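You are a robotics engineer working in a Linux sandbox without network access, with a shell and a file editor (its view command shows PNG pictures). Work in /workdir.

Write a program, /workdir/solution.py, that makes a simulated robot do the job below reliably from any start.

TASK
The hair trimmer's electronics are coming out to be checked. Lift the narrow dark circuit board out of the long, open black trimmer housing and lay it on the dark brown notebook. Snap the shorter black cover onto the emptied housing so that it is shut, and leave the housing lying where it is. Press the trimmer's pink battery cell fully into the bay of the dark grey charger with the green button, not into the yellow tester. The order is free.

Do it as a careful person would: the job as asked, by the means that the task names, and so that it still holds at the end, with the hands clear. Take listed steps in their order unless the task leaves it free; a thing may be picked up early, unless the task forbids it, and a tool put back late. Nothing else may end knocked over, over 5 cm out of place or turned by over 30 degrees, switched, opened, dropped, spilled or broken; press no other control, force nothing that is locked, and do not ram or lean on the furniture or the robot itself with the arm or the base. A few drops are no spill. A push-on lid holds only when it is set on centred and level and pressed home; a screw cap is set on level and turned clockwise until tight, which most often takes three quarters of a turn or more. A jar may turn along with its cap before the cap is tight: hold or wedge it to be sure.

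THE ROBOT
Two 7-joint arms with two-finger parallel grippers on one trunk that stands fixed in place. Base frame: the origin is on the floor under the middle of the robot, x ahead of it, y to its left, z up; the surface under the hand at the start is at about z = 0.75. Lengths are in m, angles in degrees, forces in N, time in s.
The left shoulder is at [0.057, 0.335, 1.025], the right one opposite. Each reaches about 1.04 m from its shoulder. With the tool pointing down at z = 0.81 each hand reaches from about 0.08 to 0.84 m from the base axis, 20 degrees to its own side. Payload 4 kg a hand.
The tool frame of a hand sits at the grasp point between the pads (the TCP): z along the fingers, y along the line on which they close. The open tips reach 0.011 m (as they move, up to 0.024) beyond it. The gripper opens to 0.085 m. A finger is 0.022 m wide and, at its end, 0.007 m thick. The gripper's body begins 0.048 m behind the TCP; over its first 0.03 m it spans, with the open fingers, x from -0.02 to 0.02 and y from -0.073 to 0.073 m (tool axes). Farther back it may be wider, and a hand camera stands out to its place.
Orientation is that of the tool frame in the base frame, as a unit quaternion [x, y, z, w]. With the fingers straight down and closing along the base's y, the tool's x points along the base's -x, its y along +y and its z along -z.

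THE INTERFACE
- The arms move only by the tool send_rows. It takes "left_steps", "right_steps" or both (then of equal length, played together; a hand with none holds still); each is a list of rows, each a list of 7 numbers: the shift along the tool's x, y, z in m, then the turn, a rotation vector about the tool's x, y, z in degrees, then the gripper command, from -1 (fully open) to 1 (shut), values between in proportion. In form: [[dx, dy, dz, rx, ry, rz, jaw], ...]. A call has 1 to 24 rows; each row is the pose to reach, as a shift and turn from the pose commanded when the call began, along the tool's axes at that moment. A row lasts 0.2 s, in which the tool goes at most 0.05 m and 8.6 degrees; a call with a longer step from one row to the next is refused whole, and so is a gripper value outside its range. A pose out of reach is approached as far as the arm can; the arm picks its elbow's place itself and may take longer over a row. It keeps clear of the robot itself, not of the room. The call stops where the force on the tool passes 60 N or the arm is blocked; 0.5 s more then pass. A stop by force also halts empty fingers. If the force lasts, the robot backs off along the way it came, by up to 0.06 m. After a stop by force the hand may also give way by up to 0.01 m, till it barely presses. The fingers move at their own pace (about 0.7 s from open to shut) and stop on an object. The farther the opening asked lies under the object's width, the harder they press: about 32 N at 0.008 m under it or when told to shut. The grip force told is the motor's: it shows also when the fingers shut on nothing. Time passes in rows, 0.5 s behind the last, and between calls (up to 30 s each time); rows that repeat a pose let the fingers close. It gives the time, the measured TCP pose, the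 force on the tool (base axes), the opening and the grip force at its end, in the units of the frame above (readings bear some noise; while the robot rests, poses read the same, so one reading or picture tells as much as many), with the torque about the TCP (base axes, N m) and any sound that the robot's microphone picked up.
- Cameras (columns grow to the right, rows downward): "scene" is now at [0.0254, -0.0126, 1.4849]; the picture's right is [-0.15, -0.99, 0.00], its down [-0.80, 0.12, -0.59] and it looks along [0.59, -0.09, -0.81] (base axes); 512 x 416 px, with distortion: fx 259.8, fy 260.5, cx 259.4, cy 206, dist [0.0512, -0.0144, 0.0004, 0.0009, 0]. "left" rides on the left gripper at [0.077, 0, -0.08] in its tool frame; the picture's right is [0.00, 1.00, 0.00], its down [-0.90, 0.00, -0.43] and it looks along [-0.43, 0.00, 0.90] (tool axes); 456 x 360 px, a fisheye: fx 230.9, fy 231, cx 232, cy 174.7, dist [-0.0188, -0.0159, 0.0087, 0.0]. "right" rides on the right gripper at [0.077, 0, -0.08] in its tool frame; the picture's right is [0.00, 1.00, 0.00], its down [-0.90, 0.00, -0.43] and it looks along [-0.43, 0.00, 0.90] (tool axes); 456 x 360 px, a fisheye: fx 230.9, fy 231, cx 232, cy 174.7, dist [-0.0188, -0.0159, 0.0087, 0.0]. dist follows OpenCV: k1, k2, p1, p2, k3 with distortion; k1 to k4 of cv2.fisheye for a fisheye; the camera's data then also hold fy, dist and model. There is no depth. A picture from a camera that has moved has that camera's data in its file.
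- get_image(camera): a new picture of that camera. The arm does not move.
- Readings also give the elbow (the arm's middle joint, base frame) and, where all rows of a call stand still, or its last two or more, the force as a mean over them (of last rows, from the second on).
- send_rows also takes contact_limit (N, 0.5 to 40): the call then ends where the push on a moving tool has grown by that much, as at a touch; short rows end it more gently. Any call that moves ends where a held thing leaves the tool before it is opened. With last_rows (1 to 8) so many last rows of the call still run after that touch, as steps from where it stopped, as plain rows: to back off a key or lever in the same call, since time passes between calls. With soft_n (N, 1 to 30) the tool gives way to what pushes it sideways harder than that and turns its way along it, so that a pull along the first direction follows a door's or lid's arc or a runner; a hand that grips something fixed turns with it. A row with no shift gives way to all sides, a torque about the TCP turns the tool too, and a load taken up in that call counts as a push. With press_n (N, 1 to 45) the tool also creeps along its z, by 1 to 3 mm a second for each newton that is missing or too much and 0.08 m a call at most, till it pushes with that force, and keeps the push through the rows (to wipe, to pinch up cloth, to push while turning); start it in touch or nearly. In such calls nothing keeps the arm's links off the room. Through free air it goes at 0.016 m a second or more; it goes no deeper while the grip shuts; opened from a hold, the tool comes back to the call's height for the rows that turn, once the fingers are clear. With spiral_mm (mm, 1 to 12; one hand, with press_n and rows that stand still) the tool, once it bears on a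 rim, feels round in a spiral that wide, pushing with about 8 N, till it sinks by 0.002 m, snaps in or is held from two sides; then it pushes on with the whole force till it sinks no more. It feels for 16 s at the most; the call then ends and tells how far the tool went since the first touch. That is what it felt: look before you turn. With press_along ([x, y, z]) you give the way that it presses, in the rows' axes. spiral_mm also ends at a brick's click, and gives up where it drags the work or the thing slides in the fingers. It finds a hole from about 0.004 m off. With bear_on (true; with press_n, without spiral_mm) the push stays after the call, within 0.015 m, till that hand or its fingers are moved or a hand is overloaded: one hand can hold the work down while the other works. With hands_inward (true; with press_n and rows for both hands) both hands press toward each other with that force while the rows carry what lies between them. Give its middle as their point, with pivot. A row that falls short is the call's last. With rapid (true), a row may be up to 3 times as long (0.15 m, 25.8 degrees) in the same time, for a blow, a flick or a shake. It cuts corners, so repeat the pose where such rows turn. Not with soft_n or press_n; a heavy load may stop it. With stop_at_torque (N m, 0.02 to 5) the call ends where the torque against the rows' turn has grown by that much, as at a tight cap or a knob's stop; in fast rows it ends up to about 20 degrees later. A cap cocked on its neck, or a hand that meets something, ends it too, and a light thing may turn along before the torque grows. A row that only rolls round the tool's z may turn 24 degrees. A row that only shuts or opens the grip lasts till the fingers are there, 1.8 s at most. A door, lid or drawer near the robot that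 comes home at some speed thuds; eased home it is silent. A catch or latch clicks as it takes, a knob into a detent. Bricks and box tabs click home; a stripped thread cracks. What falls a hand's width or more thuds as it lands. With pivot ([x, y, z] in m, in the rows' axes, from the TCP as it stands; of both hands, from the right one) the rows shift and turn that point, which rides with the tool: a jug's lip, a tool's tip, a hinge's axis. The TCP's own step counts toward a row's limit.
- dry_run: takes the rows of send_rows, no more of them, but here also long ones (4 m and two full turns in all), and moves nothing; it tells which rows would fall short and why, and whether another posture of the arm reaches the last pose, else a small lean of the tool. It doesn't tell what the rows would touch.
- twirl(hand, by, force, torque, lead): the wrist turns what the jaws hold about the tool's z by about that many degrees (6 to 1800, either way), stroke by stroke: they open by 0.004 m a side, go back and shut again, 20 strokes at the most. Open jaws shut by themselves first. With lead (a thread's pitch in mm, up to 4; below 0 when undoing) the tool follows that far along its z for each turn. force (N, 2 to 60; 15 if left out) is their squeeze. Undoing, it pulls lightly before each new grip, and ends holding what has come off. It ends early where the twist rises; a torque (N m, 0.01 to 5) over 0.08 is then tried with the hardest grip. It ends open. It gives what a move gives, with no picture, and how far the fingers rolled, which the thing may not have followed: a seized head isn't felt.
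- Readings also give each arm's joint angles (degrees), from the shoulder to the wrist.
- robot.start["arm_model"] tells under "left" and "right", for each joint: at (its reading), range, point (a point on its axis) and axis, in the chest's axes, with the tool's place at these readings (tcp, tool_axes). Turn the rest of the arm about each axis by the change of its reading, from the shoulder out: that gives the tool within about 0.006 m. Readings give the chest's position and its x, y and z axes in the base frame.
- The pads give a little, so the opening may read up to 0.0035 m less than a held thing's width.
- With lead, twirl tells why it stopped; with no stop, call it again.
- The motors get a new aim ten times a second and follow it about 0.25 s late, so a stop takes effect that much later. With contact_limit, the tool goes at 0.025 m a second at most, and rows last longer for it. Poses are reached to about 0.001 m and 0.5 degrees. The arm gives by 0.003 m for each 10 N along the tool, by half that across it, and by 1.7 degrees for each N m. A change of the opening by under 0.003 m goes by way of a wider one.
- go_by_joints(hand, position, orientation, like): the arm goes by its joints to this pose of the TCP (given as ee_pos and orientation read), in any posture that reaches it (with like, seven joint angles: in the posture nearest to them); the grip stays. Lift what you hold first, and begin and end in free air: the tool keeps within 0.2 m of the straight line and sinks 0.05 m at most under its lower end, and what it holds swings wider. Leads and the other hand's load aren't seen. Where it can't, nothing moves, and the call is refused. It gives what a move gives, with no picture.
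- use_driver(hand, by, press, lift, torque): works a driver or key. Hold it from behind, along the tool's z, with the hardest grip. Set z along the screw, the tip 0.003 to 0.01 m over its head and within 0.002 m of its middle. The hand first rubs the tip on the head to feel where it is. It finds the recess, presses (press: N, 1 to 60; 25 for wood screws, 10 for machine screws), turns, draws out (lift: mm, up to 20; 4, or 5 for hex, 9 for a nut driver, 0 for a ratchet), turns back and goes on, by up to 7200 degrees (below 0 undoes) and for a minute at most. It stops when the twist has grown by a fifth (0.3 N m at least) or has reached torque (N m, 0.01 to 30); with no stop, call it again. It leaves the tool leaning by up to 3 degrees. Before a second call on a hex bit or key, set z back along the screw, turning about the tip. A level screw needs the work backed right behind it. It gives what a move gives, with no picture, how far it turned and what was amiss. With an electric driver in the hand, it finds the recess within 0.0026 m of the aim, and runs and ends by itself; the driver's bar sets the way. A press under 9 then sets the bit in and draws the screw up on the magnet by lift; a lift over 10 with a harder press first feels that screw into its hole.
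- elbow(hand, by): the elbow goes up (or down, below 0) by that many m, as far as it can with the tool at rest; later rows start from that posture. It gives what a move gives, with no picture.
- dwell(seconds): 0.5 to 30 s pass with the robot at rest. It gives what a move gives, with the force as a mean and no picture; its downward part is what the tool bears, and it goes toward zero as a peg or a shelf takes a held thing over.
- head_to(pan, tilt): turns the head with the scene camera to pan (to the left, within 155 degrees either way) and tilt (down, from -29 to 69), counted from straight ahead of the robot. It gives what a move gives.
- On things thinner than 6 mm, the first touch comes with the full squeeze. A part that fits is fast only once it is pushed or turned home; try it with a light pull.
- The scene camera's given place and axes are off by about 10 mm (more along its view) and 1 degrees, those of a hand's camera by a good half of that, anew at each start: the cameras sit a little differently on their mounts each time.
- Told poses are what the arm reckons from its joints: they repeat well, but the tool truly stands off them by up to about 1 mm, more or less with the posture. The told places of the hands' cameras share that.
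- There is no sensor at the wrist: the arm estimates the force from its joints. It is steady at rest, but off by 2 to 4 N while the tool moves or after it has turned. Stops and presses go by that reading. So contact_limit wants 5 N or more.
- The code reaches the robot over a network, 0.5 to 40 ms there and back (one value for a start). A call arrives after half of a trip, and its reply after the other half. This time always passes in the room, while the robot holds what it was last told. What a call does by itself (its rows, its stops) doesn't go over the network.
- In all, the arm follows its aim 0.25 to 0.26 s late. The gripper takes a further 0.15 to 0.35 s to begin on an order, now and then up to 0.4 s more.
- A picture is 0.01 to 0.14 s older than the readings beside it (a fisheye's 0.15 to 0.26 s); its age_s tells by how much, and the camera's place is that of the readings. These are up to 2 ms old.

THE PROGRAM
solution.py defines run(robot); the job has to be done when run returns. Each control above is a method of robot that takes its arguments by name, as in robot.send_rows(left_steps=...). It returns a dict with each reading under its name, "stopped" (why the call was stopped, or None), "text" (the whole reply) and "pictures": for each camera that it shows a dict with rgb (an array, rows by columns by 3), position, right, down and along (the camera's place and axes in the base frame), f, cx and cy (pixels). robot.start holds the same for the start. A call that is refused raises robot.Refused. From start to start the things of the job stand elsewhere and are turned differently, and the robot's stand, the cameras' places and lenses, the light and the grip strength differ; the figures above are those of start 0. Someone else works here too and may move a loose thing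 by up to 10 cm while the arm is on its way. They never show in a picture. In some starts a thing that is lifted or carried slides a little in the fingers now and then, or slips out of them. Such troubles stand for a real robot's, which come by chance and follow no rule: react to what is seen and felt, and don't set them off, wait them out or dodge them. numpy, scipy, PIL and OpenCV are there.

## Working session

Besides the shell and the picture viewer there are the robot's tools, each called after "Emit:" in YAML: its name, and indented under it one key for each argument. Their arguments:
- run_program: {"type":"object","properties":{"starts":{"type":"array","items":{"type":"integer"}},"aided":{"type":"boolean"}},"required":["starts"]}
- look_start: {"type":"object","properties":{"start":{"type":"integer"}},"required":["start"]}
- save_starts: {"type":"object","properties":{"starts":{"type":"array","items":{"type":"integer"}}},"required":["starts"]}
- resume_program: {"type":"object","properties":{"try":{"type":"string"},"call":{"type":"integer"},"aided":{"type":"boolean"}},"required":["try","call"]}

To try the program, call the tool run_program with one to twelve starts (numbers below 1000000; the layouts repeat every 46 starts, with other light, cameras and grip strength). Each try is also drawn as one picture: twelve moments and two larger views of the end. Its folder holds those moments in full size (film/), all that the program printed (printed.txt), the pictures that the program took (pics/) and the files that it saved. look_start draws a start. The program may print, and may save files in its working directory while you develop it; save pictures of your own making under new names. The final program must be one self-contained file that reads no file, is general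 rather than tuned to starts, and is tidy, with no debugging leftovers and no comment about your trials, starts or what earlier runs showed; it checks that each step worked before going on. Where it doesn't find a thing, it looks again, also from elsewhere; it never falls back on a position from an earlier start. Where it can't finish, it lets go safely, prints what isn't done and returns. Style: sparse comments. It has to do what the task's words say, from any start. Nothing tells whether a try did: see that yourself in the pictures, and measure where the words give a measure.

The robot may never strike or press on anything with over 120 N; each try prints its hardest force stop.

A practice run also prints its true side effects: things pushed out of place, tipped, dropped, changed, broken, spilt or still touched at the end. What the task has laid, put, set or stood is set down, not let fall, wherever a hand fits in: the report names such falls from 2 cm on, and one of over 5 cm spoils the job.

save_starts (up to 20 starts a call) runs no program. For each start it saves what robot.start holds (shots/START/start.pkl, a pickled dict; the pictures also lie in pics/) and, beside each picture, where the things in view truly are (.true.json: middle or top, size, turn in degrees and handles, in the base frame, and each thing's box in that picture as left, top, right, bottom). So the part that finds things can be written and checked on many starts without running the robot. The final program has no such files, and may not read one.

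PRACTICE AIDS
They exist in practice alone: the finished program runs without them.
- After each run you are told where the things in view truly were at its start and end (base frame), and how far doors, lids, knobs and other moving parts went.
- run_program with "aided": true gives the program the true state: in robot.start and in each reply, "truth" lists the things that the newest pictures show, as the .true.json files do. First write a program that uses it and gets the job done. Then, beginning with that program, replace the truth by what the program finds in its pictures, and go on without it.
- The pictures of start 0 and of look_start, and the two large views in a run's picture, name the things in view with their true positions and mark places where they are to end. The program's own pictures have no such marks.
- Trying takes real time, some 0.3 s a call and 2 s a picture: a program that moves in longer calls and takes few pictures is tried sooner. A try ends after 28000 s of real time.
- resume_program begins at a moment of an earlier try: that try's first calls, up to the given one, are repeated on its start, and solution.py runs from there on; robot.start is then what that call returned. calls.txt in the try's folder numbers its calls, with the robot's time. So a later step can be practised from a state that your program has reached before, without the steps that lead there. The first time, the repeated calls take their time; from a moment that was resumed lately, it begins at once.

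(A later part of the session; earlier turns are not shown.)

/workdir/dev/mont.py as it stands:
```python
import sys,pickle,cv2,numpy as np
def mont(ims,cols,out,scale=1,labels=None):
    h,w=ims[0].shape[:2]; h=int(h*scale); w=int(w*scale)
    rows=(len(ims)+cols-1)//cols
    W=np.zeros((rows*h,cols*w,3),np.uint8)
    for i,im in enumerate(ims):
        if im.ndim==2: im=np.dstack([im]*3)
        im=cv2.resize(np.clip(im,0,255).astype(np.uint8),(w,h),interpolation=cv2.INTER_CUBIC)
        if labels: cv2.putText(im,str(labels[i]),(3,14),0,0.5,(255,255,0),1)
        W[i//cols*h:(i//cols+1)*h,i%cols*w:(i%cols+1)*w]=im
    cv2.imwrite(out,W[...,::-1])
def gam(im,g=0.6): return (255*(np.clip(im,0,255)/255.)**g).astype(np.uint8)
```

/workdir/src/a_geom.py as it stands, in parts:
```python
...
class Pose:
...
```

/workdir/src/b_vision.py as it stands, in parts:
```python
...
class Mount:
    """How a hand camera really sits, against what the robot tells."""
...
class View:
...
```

```bash
cd /workdir/dev && cat >> lib.py <<'E'
def loadrun(run):
    d=glob.glob(f'/workdir/runs/{run:03d}_*')[0]; L=pickle.load(open(d+'/log.pkl','rb'))
    fs=[f for f in sorted(glob.glob(d+'/pics/*.png')) if '/000_' not in f]; V=[]
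    for l,f in zip(L,fs[-len(L):]):
        p=json.load(open(f[:-3]+'json')); p['rgb']=cv2.imread(f)[...,::-1]; p.setdefault('f',p.get('fx'))
        m=Mount(); m.offset=Pose(*l['off']); m.known=l['known']; v=View(p,m,Pose(*l['tool']),l['width']); v.log=l; V.append(v)
    return V
E
cat > sv.py <<'E'
from lib import *
V=loadrun(int(sys.argv[1])); I=[int(a) for a in sys.argv[2:]]
mont([gam(V[i].rgb,0.7) for i in I],min(3,len(I)),'a.png',1 if len(I)>2 else 1.5,[f'v{i} {V[i].log["hand"]}' for i in I])
E
cat ../runs/015_start0/pics/003_right.json; python sv.py 15 11 12 14 15 16 36
```

```text
{"position": [0.3812, -0.1596, 1.13], "right": [0.1091, 0.994, -0.0037], "down": [0.9663, -0.1051, 0.2349], "along": [0.233, -0.0292, -0.9721], "f": 230.9, "cx": 232.0, "cy": 174.7, "fy": 231.0, "dist": [-0.0188, -0.0159, 0.0087, 0.0], "model": "fisheye", "age_s": 0.22}
```

View /workdir/dev/a.png

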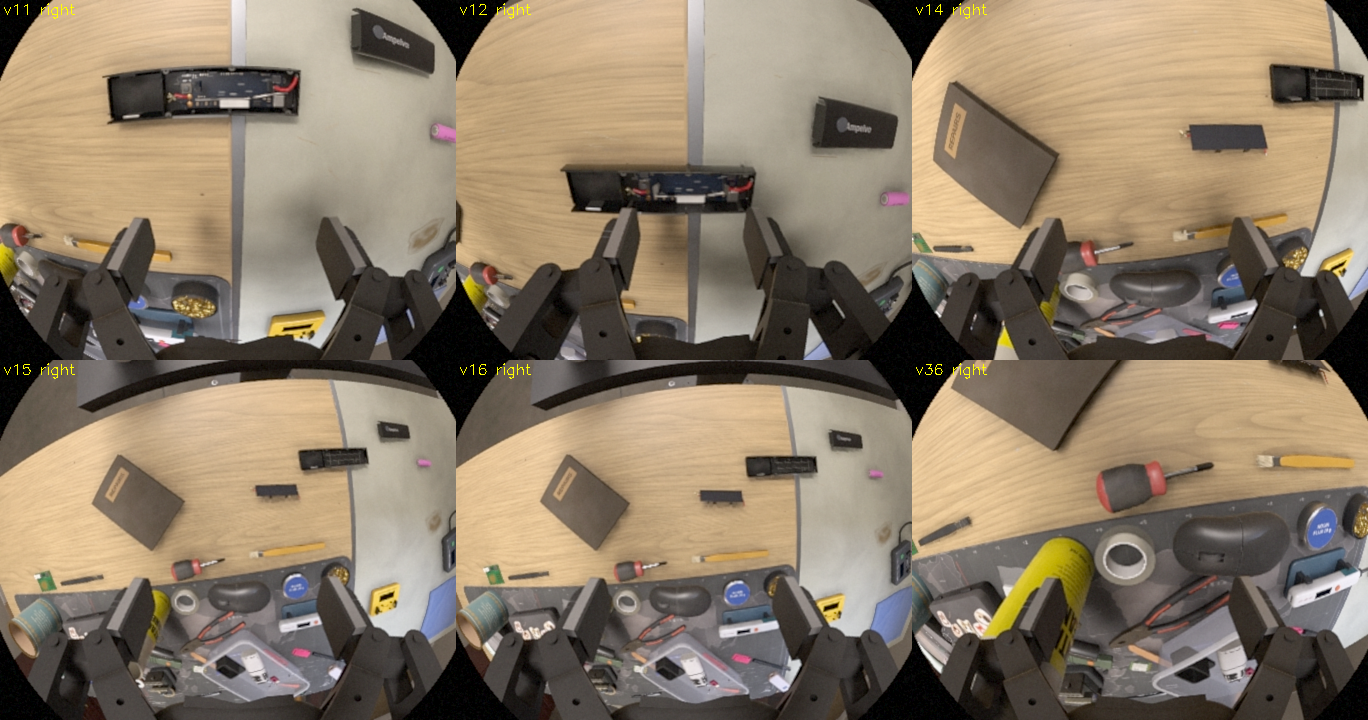

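```bash
cd /workdir && cat mk.sh && wc -l src/*.py && cat src/a_geom.py src/b_vision.py
```

```text
#!/bin/bash
cd /workdir; if [ "$1" = final ]; then cat src/*.py > solution.py; else cat src/*.py dev/wrap.py $1 > solution.py; fi; python -m py_compile solution.py && wc -l solution.py
   82 src/a_geom.py
  155 src/b_vision.py
  110 src/c_fit.py
   96 src/d_things.py
  158 src/e_hand.py
  280 src/f_job.py
  881 total
"""Board onto the notebook, cover onto the housing, cell into the charger."""
import cv2
import numpy as np
from scipy.spatial.transform import Rotation

MM = 0.001
TABLE = 0.75
X, Y, Z = np.eye(3)


class Trouble(Exception):
    """A step did not work out; it may be tried again."""


# ---------------------------------------------------------------- geometry

def turn(vector):
    return Rotation.from_rotvec(vector).as_matrix()


def about(axis, degrees):
    return turn(np.radians(degrees) * axis)


def turn_of(matrix):
    return Rotation.from_matrix(matrix).as_rotvec()


def unit(v):
    return v / (np.linalg.norm(v, axis=-1, keepdims=True) + 1e-12)


def wrap(degrees):
    return (degrees + 180) % 360 - 180


class Pose:
    def __init__(self, p, R=np.eye(3)):
        self.p, self.R = np.array(p, float), np.array(R, float)

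    def __matmul__(self, other):
        return Pose(self(other.p), self.R @ other.R)

    def __call__(self, points):
        return np.asarray(points) @ self.R.T + self.p

    def inverse(self):
        return Pose(-self.p @ self.R, self.R.T)

    def shifted(self, by):
        return Pose(self.p + by, self.R)

    def gap(self, other):
        """Distance (m) and angle (degrees) to another pose."""
        return np.linalg.norm(self.p - other.p), np.degrees(np.linalg.norm(turn_of(self.R.T @ other.R)))

    @property
    def yaw(self):
        R = self.R
        if R[2, 2] < 0:
            R = R * [-1, 1, -1]
        return np.degrees(np.arctan2(R[1, 0] - R[0, 1], R[0, 0] + R[1, 1]))

    @property
    def tilt(self):
        return np.degrees(np.arccos(min(1, abs(self.R[2, 2]))))


def local(x=0, y=0, z=0, yaw=0, pitch=0):
    """A pose given in mm and degrees."""
    return Pose(np.array([x, y, z]) * MM, about(Z, yaw) @ about(Y, pitch))


FINGERS_DOWN = Pose([0, 0, 0], np.diag([-1, 1, -1]))


def tip_reach(width):
    """How far the finger tips stand beyond the TCP at this opening."""
    sine = 0.643 - (0.085 - width) / 0.114
    return 0.011 + 0.057 * (np.sqrt(1 - sine ** 2) - 0.766)


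# ---------------------------------------------------------------- pictures

class Mount:
    """How a hand camera really sits, against what the robot tells."""

    def __init__(self):
        self.offset = Pose([0, 0, 0])
        self.known = False


def layers_of(rgb):
    red, green, blue = rgb.transpose(2, 0, 1)
    grey = 0.3 * red + 0.5 * green + 0.2 * blue
    return {"dark": -grey, "light": grey, "pink": np.maximum((red + blue) / 2 - green, -15),
            "green": green - (red + blue) / 2, "warm": red - blue}


class View:
    def __init__(self, picture, mount, tool, opening):
        self.rgb = picture["rgb"].astype(np.float32)
        self.layers = layers_of(self.rgb)
        self.mount, self.tool, self.opening = mount, tool, opening
        u, _, vt = np.linalg.svd(np.array([picture["right"], picture["down"], picture["along"]], float).T)
        self.told = Pose(picture["position"], u @ vt)
        self.focal = np.array([picture["f"], picture.get("fy", picture["f"])])
        self.centre = np.array([picture["cx"], picture["cy"]])
        self.lens = np.append(np.asarray(picture["dist"])[3::-1], 1)
        self.clear = self.clear_of_fingers()
        self.brightness = np.percentile(self.layers["light"][self.clear > 0], 75) + 1

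    @property
    def camera(self):
        return self.told @ self.mount.offset

    def pixels(self, seen):
        radius = np.hypot(seen[..., 0], seen[..., 1]) + 1e-12
        angle = np.arctan2(radius, seen[..., 2])
        scale = angle * np.polyval(self.lens, np.minimum(angle, 1.3) ** 2) / radius
        return seen[..., :2] * scale[..., None] * self.focal + self.centre

    def project(self, points):
        return self.pixels(self.camera.inverse()(points))

    def clear_of_fingers(self):
        mask = np.zeros(self.rgb.shape[:2], np.uint8)
        cv2.circle(mask, tuple(int(c) for c in self.centre), int(self.focal[0]), 1, -1)
        mask[:3] = mask[-25:] = mask[:, :3] = mask[:, -3:] = 0
        inner, tip = self.opening / 2 / MM, tip_reach(self.opening) / MM
        pad = [(11.5, inner, tip), (11.5, inner + 8, tip), (7.5, inner + 15, tip - 8),
               (11.5, inner, tip - 38), (7.5, inner + 15, tip - 38)]
        links = [(20, inner + 3, tip - 40), (20, inner + 16, tip - 38), (14, inner + 34, tip - 46),
                 (20, 10, -58), (14, 65, -58)]
        for part in (pad, links):
            for side in (1, -1):
                corners = np.array([(s * x, side * y, z) for x, y, z in part for s in (1, -1)]) * MM
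                outline = cv2.convexHull(self.project(self.tool(corners)).astype(np.int32))
                cv2.fillConvexPoly(mask, outline, 0)
        size = 5 if self.mount.known else 31
        return cv2.erode(mask, np.ones((size, size), np.uint8)).astype(np.float32)

    def hide(self, corners):
        outline = cv2.convexHull(self.project(corners).astype(np.int32))
        cv2.fillConvexPoly(self.clear, outline, 0)
        cv2.polylines(self.clear, [outline], True, 0, 7)

    def sample(self, image, pixels):
        pixels = pixels.astype(np.float32)
        return cv2.remap(image, pixels[..., 0], pixels[..., 1], cv2.INTER_LINEAR)

    def patch(self, pose, xs, ys):
        """Colours, and whether they are in sight, on a grid (mm) in the xy plane of pose."""
        grid = np.stack([*np.meshgrid(xs, ys), np.zeros((len(ys), len(xs)))], -1) * MM
        pixels = self.project(pose(grid))
        return self.sample(self.rgb, pixels), self.sample(self.clear, pixels) > 0.99


# ---------------------------------------------------------------- outlines of the things (mm)

class Edge:
    """Points of an outline, with the thing to their left; layer is what is high on the thing's side."""

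    def __init__(self, points, layer="dark", shown=None, outward=None):
        points = np.asarray(points, float)
        self.points, self.layer, self.shown = points * MM, layer, shown
        self.along = unit(np.gradient(points, axis=0))
        self.outward = np.cross(self.along, Z) if outward is None else np.broadcast_to(outward, points.shape)

    def visible(self, eye):
        # A wall's upper edge stands against the ground when seen from behind, its lower edge from the front.
        facing = np.sum(unit(eye - self.points) * self.outward, axis=1)
        return {None: facing < 2, "upper": facing < 0.03, "lower": facing > 0.12}[self.shown]


def line(start, end, step=2.0, **options):
    count = max(3, int(np.linalg.norm(np.subtract(end, start)) / step) + 1)
    return Edge(np.linspace(start, end, count), **options)


def circle(x, y, z, radius, count=20, gap=0.3, **options):
    a = np.linspace(gap, 2 * np.pi - gap, count)
    return Edge(np.c_[x + radius * np.cos(a), y + radius * np.sin(a), np.full(count, z)], **options)


def rectangle(x0, x1, y0, y1, z, corner=1.0, **options):
    points = np.array([(x0, y0, z), (x1, y0, z), (x1, y1, z), (x0, y1, z)], float)
    return [line(a + corner * unit(b - a), b - corner * unit(b - a), **options)
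            for a, b in zip(points, np.roll(points, -1, axis=0))]


def flank(x0, x1, half_width, z, **options):
    """One of a thing's long sides: the right one if x0 < x1."""
    x = np.linspace(x0, x1, int(abs(x1 - x0) / 2.5))
    return Edge(np.c_[x, np.sign(x0 - x1) * np.polyval(half_width, x), np.full(len(x), z)], **options)


def red_wire(start, end):
    aside = 1.05 * np.cross(unit(np.subtract(end, start)), Z)
    return [line(start + aside, end + aside, 1.5, layer="pink"), line(end - aside, start - aside, 1.5, layer="pink")]


def cell_outline(eye):
    facing, edges = np.arctan2(eye[2], eye[1]), []
    for side in (1, -1):
        a = facing + side * np.arccos(min(1, 7 * MM / np.hypot(eye[1], eye[2])))
        out = np.array([0, np.cos(a), np.sin(a)])
        edges.append(line(6.8 * out - 19 * X, 6.8 * out + 19 * X, layer="pink", outward=out))
        # The sleeve ends at the outline, or at the metal where the end face is in sight.
        a, radius = facing + np.linspace(-1, 1, 10), 5.4 if side * eye[0] > 22 * MM else 6.6
        edges.append(Edge(np.c_[np.full(10, side * 21.15), radius * np.cos(a), radius * np.sin(a)], "pink",
                          outward=side * X))
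    return edges


HOUSING_WIDTH, COVER_WIDTH = (-4e-5, -0.0255, 16.13), (2.4e-5, -0.0193, 15.5)
HOUSING_OUTLINE = [flank(-63, -19, HOUSING_WIDTH, 14, shown="upper"), flank(24, 63, HOUSING_WIDTH, 14, shown="upper"),
                   flank(63, -63, HOUSING_WIDTH, 14, shown="upper"),
                   line((66, -12, 14), (66, 12, 14), shown="upper"),
                   line((-66, 11, 6.2), (-66, -11, 6.2), shown="upper"),
                   *rectangle(-66, 66, -13.8, 13.8, 0.5, 4, shown="lower")]
COVER_OUTLINE = [flank(-42, 41, COVER_WIDTH, 7.85, shown="upper"), flank(41, -42, COVER_WIDTH, 7.85, shown="upper"),
                 line((44, -10, 10.7), (44, 10, 10.7), shown="upper"),
                 circle(-28.65, 1.43, 12.5, 4.83, gap=0.9, layer="light")]
COVER_REST = [line((-43.6, 11, 11.2), (-43.6, -11, 11.2), shown="upper"),
              *rectangle(-43.4, 43.4, -14.3, 14.3, -1.3, 4, shown="lower")]
CHARGER_OUTLINE = [*rectangle(-9.86, 33.89, -21, -3.3, 0), circle(-30.05, -12.2, 1.47, 6, layer="green"),
                   *rectangle(-51.45, 51.45, -37.44, 37.44, -2.07, 9, shown="upper")]
NOTEBOOK_OUTLINE = [*rectangle(-52.5, 52.5, -74, 74, 11, 4, shown="upper"),
                    *rectangle(-52.5, 52.5, -74, 74, 0, 4, shown="lower")]
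BOARD_OUTLINE = [*rectangle(-9.4, 9.9, -12.4, -7.7, 3.8, layer="light"),
                 *rectangle(26, 33.2, -11.6, -4.4, 4, layer="light"),
                 circle(-29.7, -4.6, 1.3, 1.6, 6, layer="warm"), circle(-29.7, -9.8, 1.3, 1.6, 6, layer="warm"),
                 *red_wire((-37, -3.15, 4), (-32, -4.4, 3)), *red_wire((27, 1.4, 9.2), (32, 0.2, 9.2)),
                 *red_wire((35.5, 3, 13.1), (38.8, 8, 13.1))]
```

```bash
cd /workdir && cat src/c_fit.py src/d_things.py
```

```text
# ---------------------------------------------------------------- fitting outlines to pictures

def trace(view, pose, model, reach):
    """Looks for each edge of the model within reach (pixels) of where the pose puts it."""
    eye = pose.inverse()(view.camera.p)
    steps = np.arange(-reach - 3, reach + 6.01, 0.5)
    found = [np.zeros((0, 10))]
    for number, edge in enumerate(model(eye) if callable(model) else model):
        at = view.project(pose(edge.points))
        keep = edge.visible(eye) & (view.sample(view.clear, at[None])[0] > 0.99)
        if not keep.any():
            continue
        points, at = edge.points[keep], at[keep]
        along = unit(view.project(pose(points + 1e-4 * edge.along[keep])) - at)
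        normal = along[:, ::-1] * [1, -1]
        outward = view.project(pose(points + 1e-4 * edge.outward[keep])) - at
        normal *= np.sign(np.sum(normal * outward, axis=1))[:, None]
        probes = at[:, None] + steps[:, None] * normal[:, None]
        profile = sum(view.sample(view.layers[edge.layer], probes + s * along[:, None]) for s in (-1, 0, 1)) / 3
        profile = cv2.GaussianBlur(profile, (7, 1), 1.0)
        fall = np.roll(profile, 1, 1) - np.roll(profile, -1, 1)
        peak = (fall >= np.roll(fall, 1, 1)) & (fall > np.roll(fall, -1, 1)) & (np.abs(steps) <= reach)
        score = fall * peak * np.exp(-0.5 * (steps / reach) ** 2)
        if edge.layer == "dark":
            score /= 20 - profile
        rows, best = np.arange(len(points)), np.clip(score.argmax(axis=1), 5, len(steps) - 12)
        a, b, c = (fall[rows, best + k] for k in (-1, 0, 1))
        offset = steps[best] + np.clip(0.25 * (a - c) / np.minimum(a - 2 * b + c, -1e-6), -0.5, 0.5)
        sharp = (b > 3) & (score.max(axis=1) > 0)
        # Edges on the ground blur into the shadow.
        weight = sharp * np.clip((b - 2) / 6, 0, 1) * (0.1 if edge.shown == "lower" else 1)
        leeway = sharp * (2.0 if edge.shown == "lower" else 0.9)
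        if edge.layer == "dark":
            # A gleaming rim makes a double step, whose darker half lies inside the true outline.
            inner, near, far = (profile[rows, best + k] for k in (-5, 5, 11))
            weight *= 0.15 + 0.85 * np.exp(-((near - far) / (0.25 * np.abs(inner - near) + 3)) ** 2)
        found.append(np.c_[points, at + offset[:, None] * normal, normal, weight, leeway, np.full(len(b), number)])
    return np.vstack(found)


class Fit:
    """Pose of a thing from one or more views.

    spread: how far the pose may leave the guess, in mm and degrees along and about the axes of frame.
    """

    def __init__(self, views, model, guess, spread, frame=None, reaches=(8, 5, 3, 2)):
        self.views, self.model, self.guess = views, model, guess
        self.frame = np.eye(3) if frame is None else frame
        self.spread = np.r_[np.array(spread[:3]) * MM, np.radians(spread[3:])] + 1e-7
        self.pose, self.swell = guess, 0.0
        self.shifts = np.zeros((len(views), 3))
        self.refine(reaches)

    def refine(self, reaches, calibrate=False):
        for reach in reaches:
            self.traces = [trace(view, self.pose.shifted(shift), self.model, reach)
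                           for view, shift in zip(self.views, self.shifts)]
            self.solve([max(0.35, reach * k) for k in (0.5, 0.3, 0.2, 0.15)], calibrate)

    def solve(self, scales, calibrate=False):
        # Unknowns: the pose, the camera's mount, a swelling of all outlines, and a small shift of each view.
        count, mount = len(self.views), self.views[0].mount
        loose = np.r_[[0.008] * 3, [0.02] * 3] if calibrate else np.full(6, 1e-8)
        spread = np.r_[self.spread, loose, 0.15, np.full(3 * count, 0.25 * MM if count > 1 else 1e-8)]
        for scale in scales:
            now = np.r_[(self.pose.p - self.guess.p) @ self.frame, turn_of(self.pose.R @ self.guess.R.T) @ self.frame,
                        mount.offset.p * calibrate, turn_of(mount.offset.R) * calibrate, self.swell,
                        self.shifts.ravel()]
            normal, gradient = np.eye(len(now)), now / spread
            self.misses = []
            for i, (view, found) in enumerate(zip(self.views, self.traces)):
                camera, arms = view.camera, found[:, :3] @ self.pose.R.T
                seen = camera.inverse()(arms + self.pose.p + self.shifts[i])
                at = view.pixels(seen)
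                miss = np.sum((at - found[:, 3:5]) * found[:, 5:7], axis=1) + self.swell
                slope = np.stack([np.sum((view.pixels(seen + 1e-6 * axis) - at) * found[:, 5:7], axis=1) * 1e6
                                  for axis in np.eye(3)], axis=1)
                push = slope @ camera.R.T
                rows = np.zeros((len(found), len(now)))
                rows[:, :13] = np.c_[push @ self.frame, np.cross(arms, push) @ self.frame, -slope @ mount.offset.R.T,
                                     np.cross(slope, seen) @ mount.offset.R.T, np.ones(len(found))]
                rows[:, 13 + 3 * i:16 + 3 * i] = push
                rows *= spread
                weight = found[:, 7] / (1 + (miss / scale) ** 2) ** 2 / scale ** 2
                normal += rows.T @ (rows * weight[:, None])
                gradient = gradient + rows.T @ (weight * miss)
                self.misses.append(miss)
            step = -np.linalg.solve(normal, gradient) * spread
            self.pose = Pose(self.pose.p + self.frame @ step[:3], turn(self.frame @ step[3:6]) @ self.pose.R)
            if calibrate:
                mount.offset = Pose(mount.offset.p + step[6:9], turn(step[9:12]) @ mount.offset.R)
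            self.swell += step[12]
            self.shifts += step[13:].reshape(-1, 3)

    @property
    def matches(self):
        """For each view, how much of the edges in sight was found in its place."""
        shares = []
        for found, miss in zip(self.traces, self.misses):
            edge = found[:, 9].astype(int)
            weight = np.bincount(edge)[edge] ** -0.5
            shares.append(np.sum(weight * (np.abs(miss) < found[:, 8])) / max(weight.sum(), 9))
        return np.array(shares)

    @property
    def match(self):
        return self.matches.mean()


class Thing:
    """What a thing looks like and where it was last seen.

    rest: its pose on the table; box: half length, half width, bottom and top (mm); slack: how much higher (mm),
    more rolled and more pitched (degrees) it may lie; sight: how far above and before it the camera goes (m);
    grain: mm a pixel in the search.
    """

    def __init__(self, name, outline, rest, box, slack, sight, colour, grain=2.0, held_outline=None):
        self.name, self.outline, self.held_outline = name, outline, held_outline or outline
        self.rest, self.box, self.slack, self.sight = rest, box, slack, sight
        self.colour, self.grain = colour, grain
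        self.corners = np.array([(a * box[0], b * box[1], z) for a in (1, -1) for b in (1, -1) for z in box[2:]]) * MM
        self.pose, self.views = None, []

    def fit(self, views, guess, reaches=(8, 5, 3, 2), firm=False):
        slack = np.minimum(self.slack, (0.5, 0.2, 0.2)) if firm else self.slack
        return Fit(views, self.outline, guess, [15, 15, *slack, 12], about(Z, guess.yaw), reaches)

    def settle(self, views, reaches=(8, 5, 3, 2)):
        """Takes the pose that agrees with all these views."""
        fit = self.fit(views, self.pose, reaches)
        if fit.matches.min() < 0.45:
            raise Trouble(f"the {self.name} does not look the same from all sides")
        self.pose, self.views = fit.pose, views

    def still_there(self, view, within=0.002):
        fit = self.fit([view], self.pose, firm=True)
        shift, angle = fit.pose.gap(self.pose)
        if fit.match < 0.5 or shift > within or angle > 1000 * within:
            return False
        if fit.pose.gap(self.pose)[0] < 0.002:
            self.settle(self.views[-5:] + [view], (3, 2))
        return True

    def candidates(self, view, count=4):
        """Poses at which the slopes of a view from above agree best with the outline."""
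        edges = self.outline(Z) if callable(self.outline) else [e for e in self.outline if e.shown != "lower"]
        height = TABLE + self.rest.p[2] + 0.75 * np.mean([edge.points[:, 2].mean() for edge in edges])
        eye, axis = view.camera.p, unit(view.camera.R[:, 2] - Z)
        plane, steps = Pose(eye + axis * (height - eye[2]) / axis[2]), np.arange(-170, 171) * self.grain
        rgb, clear = view.patch(plane, steps, steps)
        clear, layers, slopes = cv2.erode(clear.astype(np.float32), np.ones((3, 3))), layers_of(rgb), {}
        for name in {edge.layer for edge in edges}:
            slope = np.array(np.gradient(cv2.GaussianBlur(layers[name], (0, 0), 1.5))[::-1])
            slopes[name] = slope * clear / (np.hypot(*slope) + 4)
        half = int(np.linalg.norm(self.corners, axis=1).max() / MM / self.grain) + 3
        yaws, scores = range(0, 360, 9), []
        for yaw in yaws:
            kernels = {name: np.zeros((2, 2 * half + 1, 2 * half + 1), np.float32) for name in slopes}
            for edge in edges:
                column, row, _ = np.round(edge.points @ about(Z, yaw).T / MM / self.grain).astype(int).T + half
                for kernel, inward in zip(kernels[edge.layer], -about(Z, yaw) @ edge.outward.T):
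                    np.add.at(kernel, (row, column), inward / np.sqrt(len(row)))
            scores.append(sum(cv2.filter2D(slope, -1, kernel, borderType=cv2.BORDER_CONSTANT)
                              for name in slopes for slope, kernel in zip(slopes[name], kernels[name])))
        best, which, poses = np.max(scores, axis=0), np.argmax(scores, axis=0), []
        for _ in range(count):
            row, column = np.unravel_index(best.argmax(), best.shape)
            cv2.circle(best, (int(column), int(row)), half // 2, -1, -1)
            spot = Pose([*plane(np.array([steps[column], steps[row], 0]) * MM)[:2], TABLE])
            poses += [spot @ local(yaw=yaws[which[row, column]] + flip) @ self.rest for flip in (0, 180)]
        return poses

    def likeness(self, fit):
        """The fit's match, lowered where the colours are wrong or the thing is not in plain sight on the bench."""
        view, grid = fit.views[0], np.linspace(-1, 1, 11)
        middle, (length, width) = fit.pose @ local(z=np.mean(self.box[2:])), self.box[:2]
        seen = view.patch(middle, grid * length, grid * width)[1]
        inside = view.patch(middle, 0.7 * grid * length, 0.6 * grid * width)[0].reshape(-1, 3) / view.brightness
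        around, in_sight = view.patch(middle, grid * (length + 70), grid * (width + 70))
        if seen.mean() < 0.7 or not -0.012 < fit.pose.p[2] - TABLE - self.rest.p[2] < 0.045:
            return 0.0
        bare = np.percentile(np.append(around[in_sight].mean(axis=1), 0), 75) / view.brightness
        return fit.match * np.clip(self.colour(inside), 0, 1) * np.clip(bare / 0.7, 0, 1)

    def sightings(self, view):
        """Likeness and pose of what may be this thing in a view, the best first."""
        fits = [self.fit([view], pose) for pose in self.candidates(view)]
        return sorted(((self.likeness(fit), fit.pose) for fit in fits), key=lambda pair: -pair[0])


def dark(colours):
    return (0.9 - np.percentile(colours.mean(axis=1), 20)) / 0.3


def brown(colours):
    red, green, _ = np.median(colours, axis=0)
    return min(dark(colours), (red / (green + 0.01) - 0.9) / 0.2)


def pink(colours):
    red, green, blue = np.median(colours, axis=0)
    return min((red / (green + 0.01) - 1) / 0.3, (blue - green) / (abs(red - green) + 0.01) / 0.42)
```

```bash
cd /workdir && cat src/e_hand.py
```

```text
# ---------------------------------------------------------------- the arms

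class Hand:
    OPEN = 0.085
    CAMERA = np.array([0.077, 0, -0.08])

    def __init__(self, robot, name):
        self.robot, self.name = robot, name
        self.side = 1 if name == "left" else -1
        self.shoulder = np.array([0.057, 0.335 * self.side])
        self.mount, self.opening, self.heard = Mount(), self.OPEN, ""
        self.load = self.grip = self.held_width = self.source = None
        self.read(robot.start)
        self.aim = self.pose

    def read(self, reply):
        name = self.name
        self.pose = Pose(reply[name + "_ee_pos"], Rotation.from_quat(reply[name + "_orientation"]).as_matrix())
        self.force, self.width = np.array(reply[name + "_force"]), reply[name + "_grip_width"]
        self.wrist, self.stopped = reply[name + "_joint angles"][6], reply.get("stopped")
        self.heard += "".join(row for row in reply["text"].splitlines() if "heard" in row)

    def bearing(self, point):
        return np.degrees(np.arctan2(point[1] - self.shoulder[1], point[0] - self.shoulder[0]))

    def roll(self, pose):
        """About where the wrist's last joint stands at this pose; it ends at 175 degrees either way."""
        return wrap(160 - self.side * (pose.yaw - self.bearing(pose.p)))

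    def yaw_for(self, point, roll):
        return self.bearing(point) + self.side * (160 - roll)

    def reaches(self, point):
        return np.linalg.norm(point[:2] - self.shoulder) < 0.78 and point[0] > 0.08

    def send(self, path, touching=False, **options):
        steps = [self.aim.inverse() @ pose for pose in path]
        jaw = float(np.clip(1 - 2 * self.opening / self.OPEN, -1, 1))
        rows = [[*step.p.tolist(), *np.degrees(turn_of(step.R)).tolist(), jaw] for step in steps]
        self.read(self.robot.send_rows(**{self.name + "_steps": rows}, **options))
        self.aim = path[-1]
        shift, angle = self.aim.gap(self.pose)
        if self.stopped or not touching:
            # In free air the readings tell where the arm really aims.
            share = 1.0 if self.stopped or shift > 0.002 or angle > 1 else 0.35
            error = self.aim.inverse() @ self.pose
            self.aim = self.aim @ Pose(share * error.p, turn(share * turn_of(error.R)))
        if self.load and self.width < self.held_width - 0.0032:
            thing, self.load = self.load, None
            thing.pose = Pose([*self.pose(self.grip.p)[:2], TABLE]) @ thing.rest
            raise Trouble(f"the {thing.name} slipped out of the fingers")

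    def move(self, goal, step=0.035, touching=False, **options):
        """Goes in a straight line, turning the way round that the wrist allows."""
        start = self.aim
        swing = wrap(self.bearing(goal.p) - self.bearing(start.p))
        spin = wrap(goal.yaw - start.yaw)
        if abs(spin) > 25:
            wanted = swing - self.side * (self.roll(goal) - self.wrist)
            spin += 360 * round((wanted - spin) / 360)
        lean = turn_of((about(Z, spin) @ start.R).T @ goal.R)
        count = int(max(start.gap(goal)[0] / step, (abs(spin) + np.degrees(np.linalg.norm(lean))) / 7)) + 1
        path = [Pose(start.p + t * (goal.p - start.p), about(Z, t * spin) @ start.R @ turn(t * lean))
                for t in np.arange(1, count + 1) / count] + [goal]
        for first in range(0, count, 20):
            last = first + 20 >= count
            self.send(path[first:] if last else path[first:first + 20], touching or not last, **options)
            if self.stopped:
                return False
        return True

    def go(self, goal, step=0.035):
        for _ in range(3):
            self.move(goal, step)
            shift, angle = self.pose.gap(goal)
            if shift < 0.002 and angle < 1.2:
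                return
        raise Trouble(f"the {self.name} hand does not get there")

    def travel(self, goal):
        """Up, across and down; what is held stays low."""
        level, step = (TABLE + 0.07, 0.02) if self.load else (TABLE + 0.125, 0.035)
        here = self.aim
        if np.linalg.norm((goal.p - here.p)[:2]) > 0.015 or here.gap(goal)[1] > 10:
            if here.p[2] < level - 0.005:
                self.go(Pose([*here.p[:2], level], here.R), step)
            if goal.p[2] < level - 0.005:
                self.go(Pose([*goal.p[:2], level], goal.R), step)
        self.go(goal, step)

    def set_opening(self, opening, touching=False):
        self.opening = opening
        self.send([self.aim] * 3, touching)

    def press(self, goal, force, start=5, early=3):
        """Pushes along the fingers in short steps; tells how far (mm) the tool stays short of the goal."""
        free, self.heard = self.force, ""
        self.move(goal @ local(z=-start), 0.004, touching=True)
        for depth in np.arange(1.5 - start, 0.55 * force + 12, 1.5):
            self.move(goal @ local(z=depth), touching=True)
            push, short = (free - self.force) @ goal.R[:, 2], -goal.inverse()(self.pose.p)[2] / MM
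            if push > (8 if short > early else 18 if "snap" in self.heard else force) or short < -8:
                break
        self.move(self.aim @ local(z=min(0, 1 - depth - short)), 0.004, touching=True)
        return short

    def withdraw(self, by=30):
        self.go(self.pose @ local(z=-by), 0.01)

    def release(self, opening):
        thing, self.load = self.load, None
        thing.pose, thing.views = self.pose @ self.grip, []
        self.set_opening(opening, touching=True)
        self.withdraw()

    def lay_down(self, goal):
        """Lowers what is held until it touches, and lets go."""
        if self.move(goal.shifted(-0.008 * Z), 0.003, contact_limit=6):
            self.move(self.aim.shifted(-0.02 * Z), 0.003, contact_limit=6)
        self.release(self.held_width + 0.01)

    def look(self, point, yaw, height, before=0.0, pitch=0.0):
        """A view with the camera at a height above a point, and so far before it."""
        yaw = self.yaw_for(point, np.clip(self.roll(Pose(point, about(Z, yaw))), -150, 150))
        R = about(Z, yaw) @ FINGERS_DOWN.R @ about(Y, pitch)
        if not self.load and self.pose.p[2] > TABLE + 0.06:
            self.opening = self.OPEN
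        self.travel(Pose(point + height * Z - before * about(Z, yaw)[:, 0] - R @ self.CAMERA, R))
        if not self.load and self.width < self.OPEN - 0.003:
            self.set_opening(self.OPEN)
        return self.view()

    def view(self):
        view = View(self.robot.get_image(camera=self.name)["pictures"][self.name], self.mount, self.pose, self.width)
        if self.load:
            self.measure_grip(view)
            view.hide((self.pose @ self.grip)(self.load.corners))
        return view

    def measure_grip(self, view):
        """Follows a thing that has slid or turned between the pads."""
        def fit(slide, reaches):
            guess = self.pose @ local(x=slide) @ self.grip
            return Fit([view], self.load.held_outline, guess, self.load.play, self.pose.R, reaches)

        best = fit(0, (3, 2, 2))
        if best.match < 0.8:
            others = [fit(slide, (6, 4, 3, 2)) for slide in range(-20, 21, 4)]
            best = max([best, *others], key=lambda other: other.match + 0.05 * (other is best))
        self.sure = best.match > 0.5
        if self.sure:
            self.grip = self.pose.inverse() @ best.pose

    def park(self):
        point = np.array([0.36, 0.38 * self.side, TABLE + 0.3])
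        self.travel(Pose(point, about(Z, self.yaw_for(point, 125)) @ FINGERS_DOWN.R))
```

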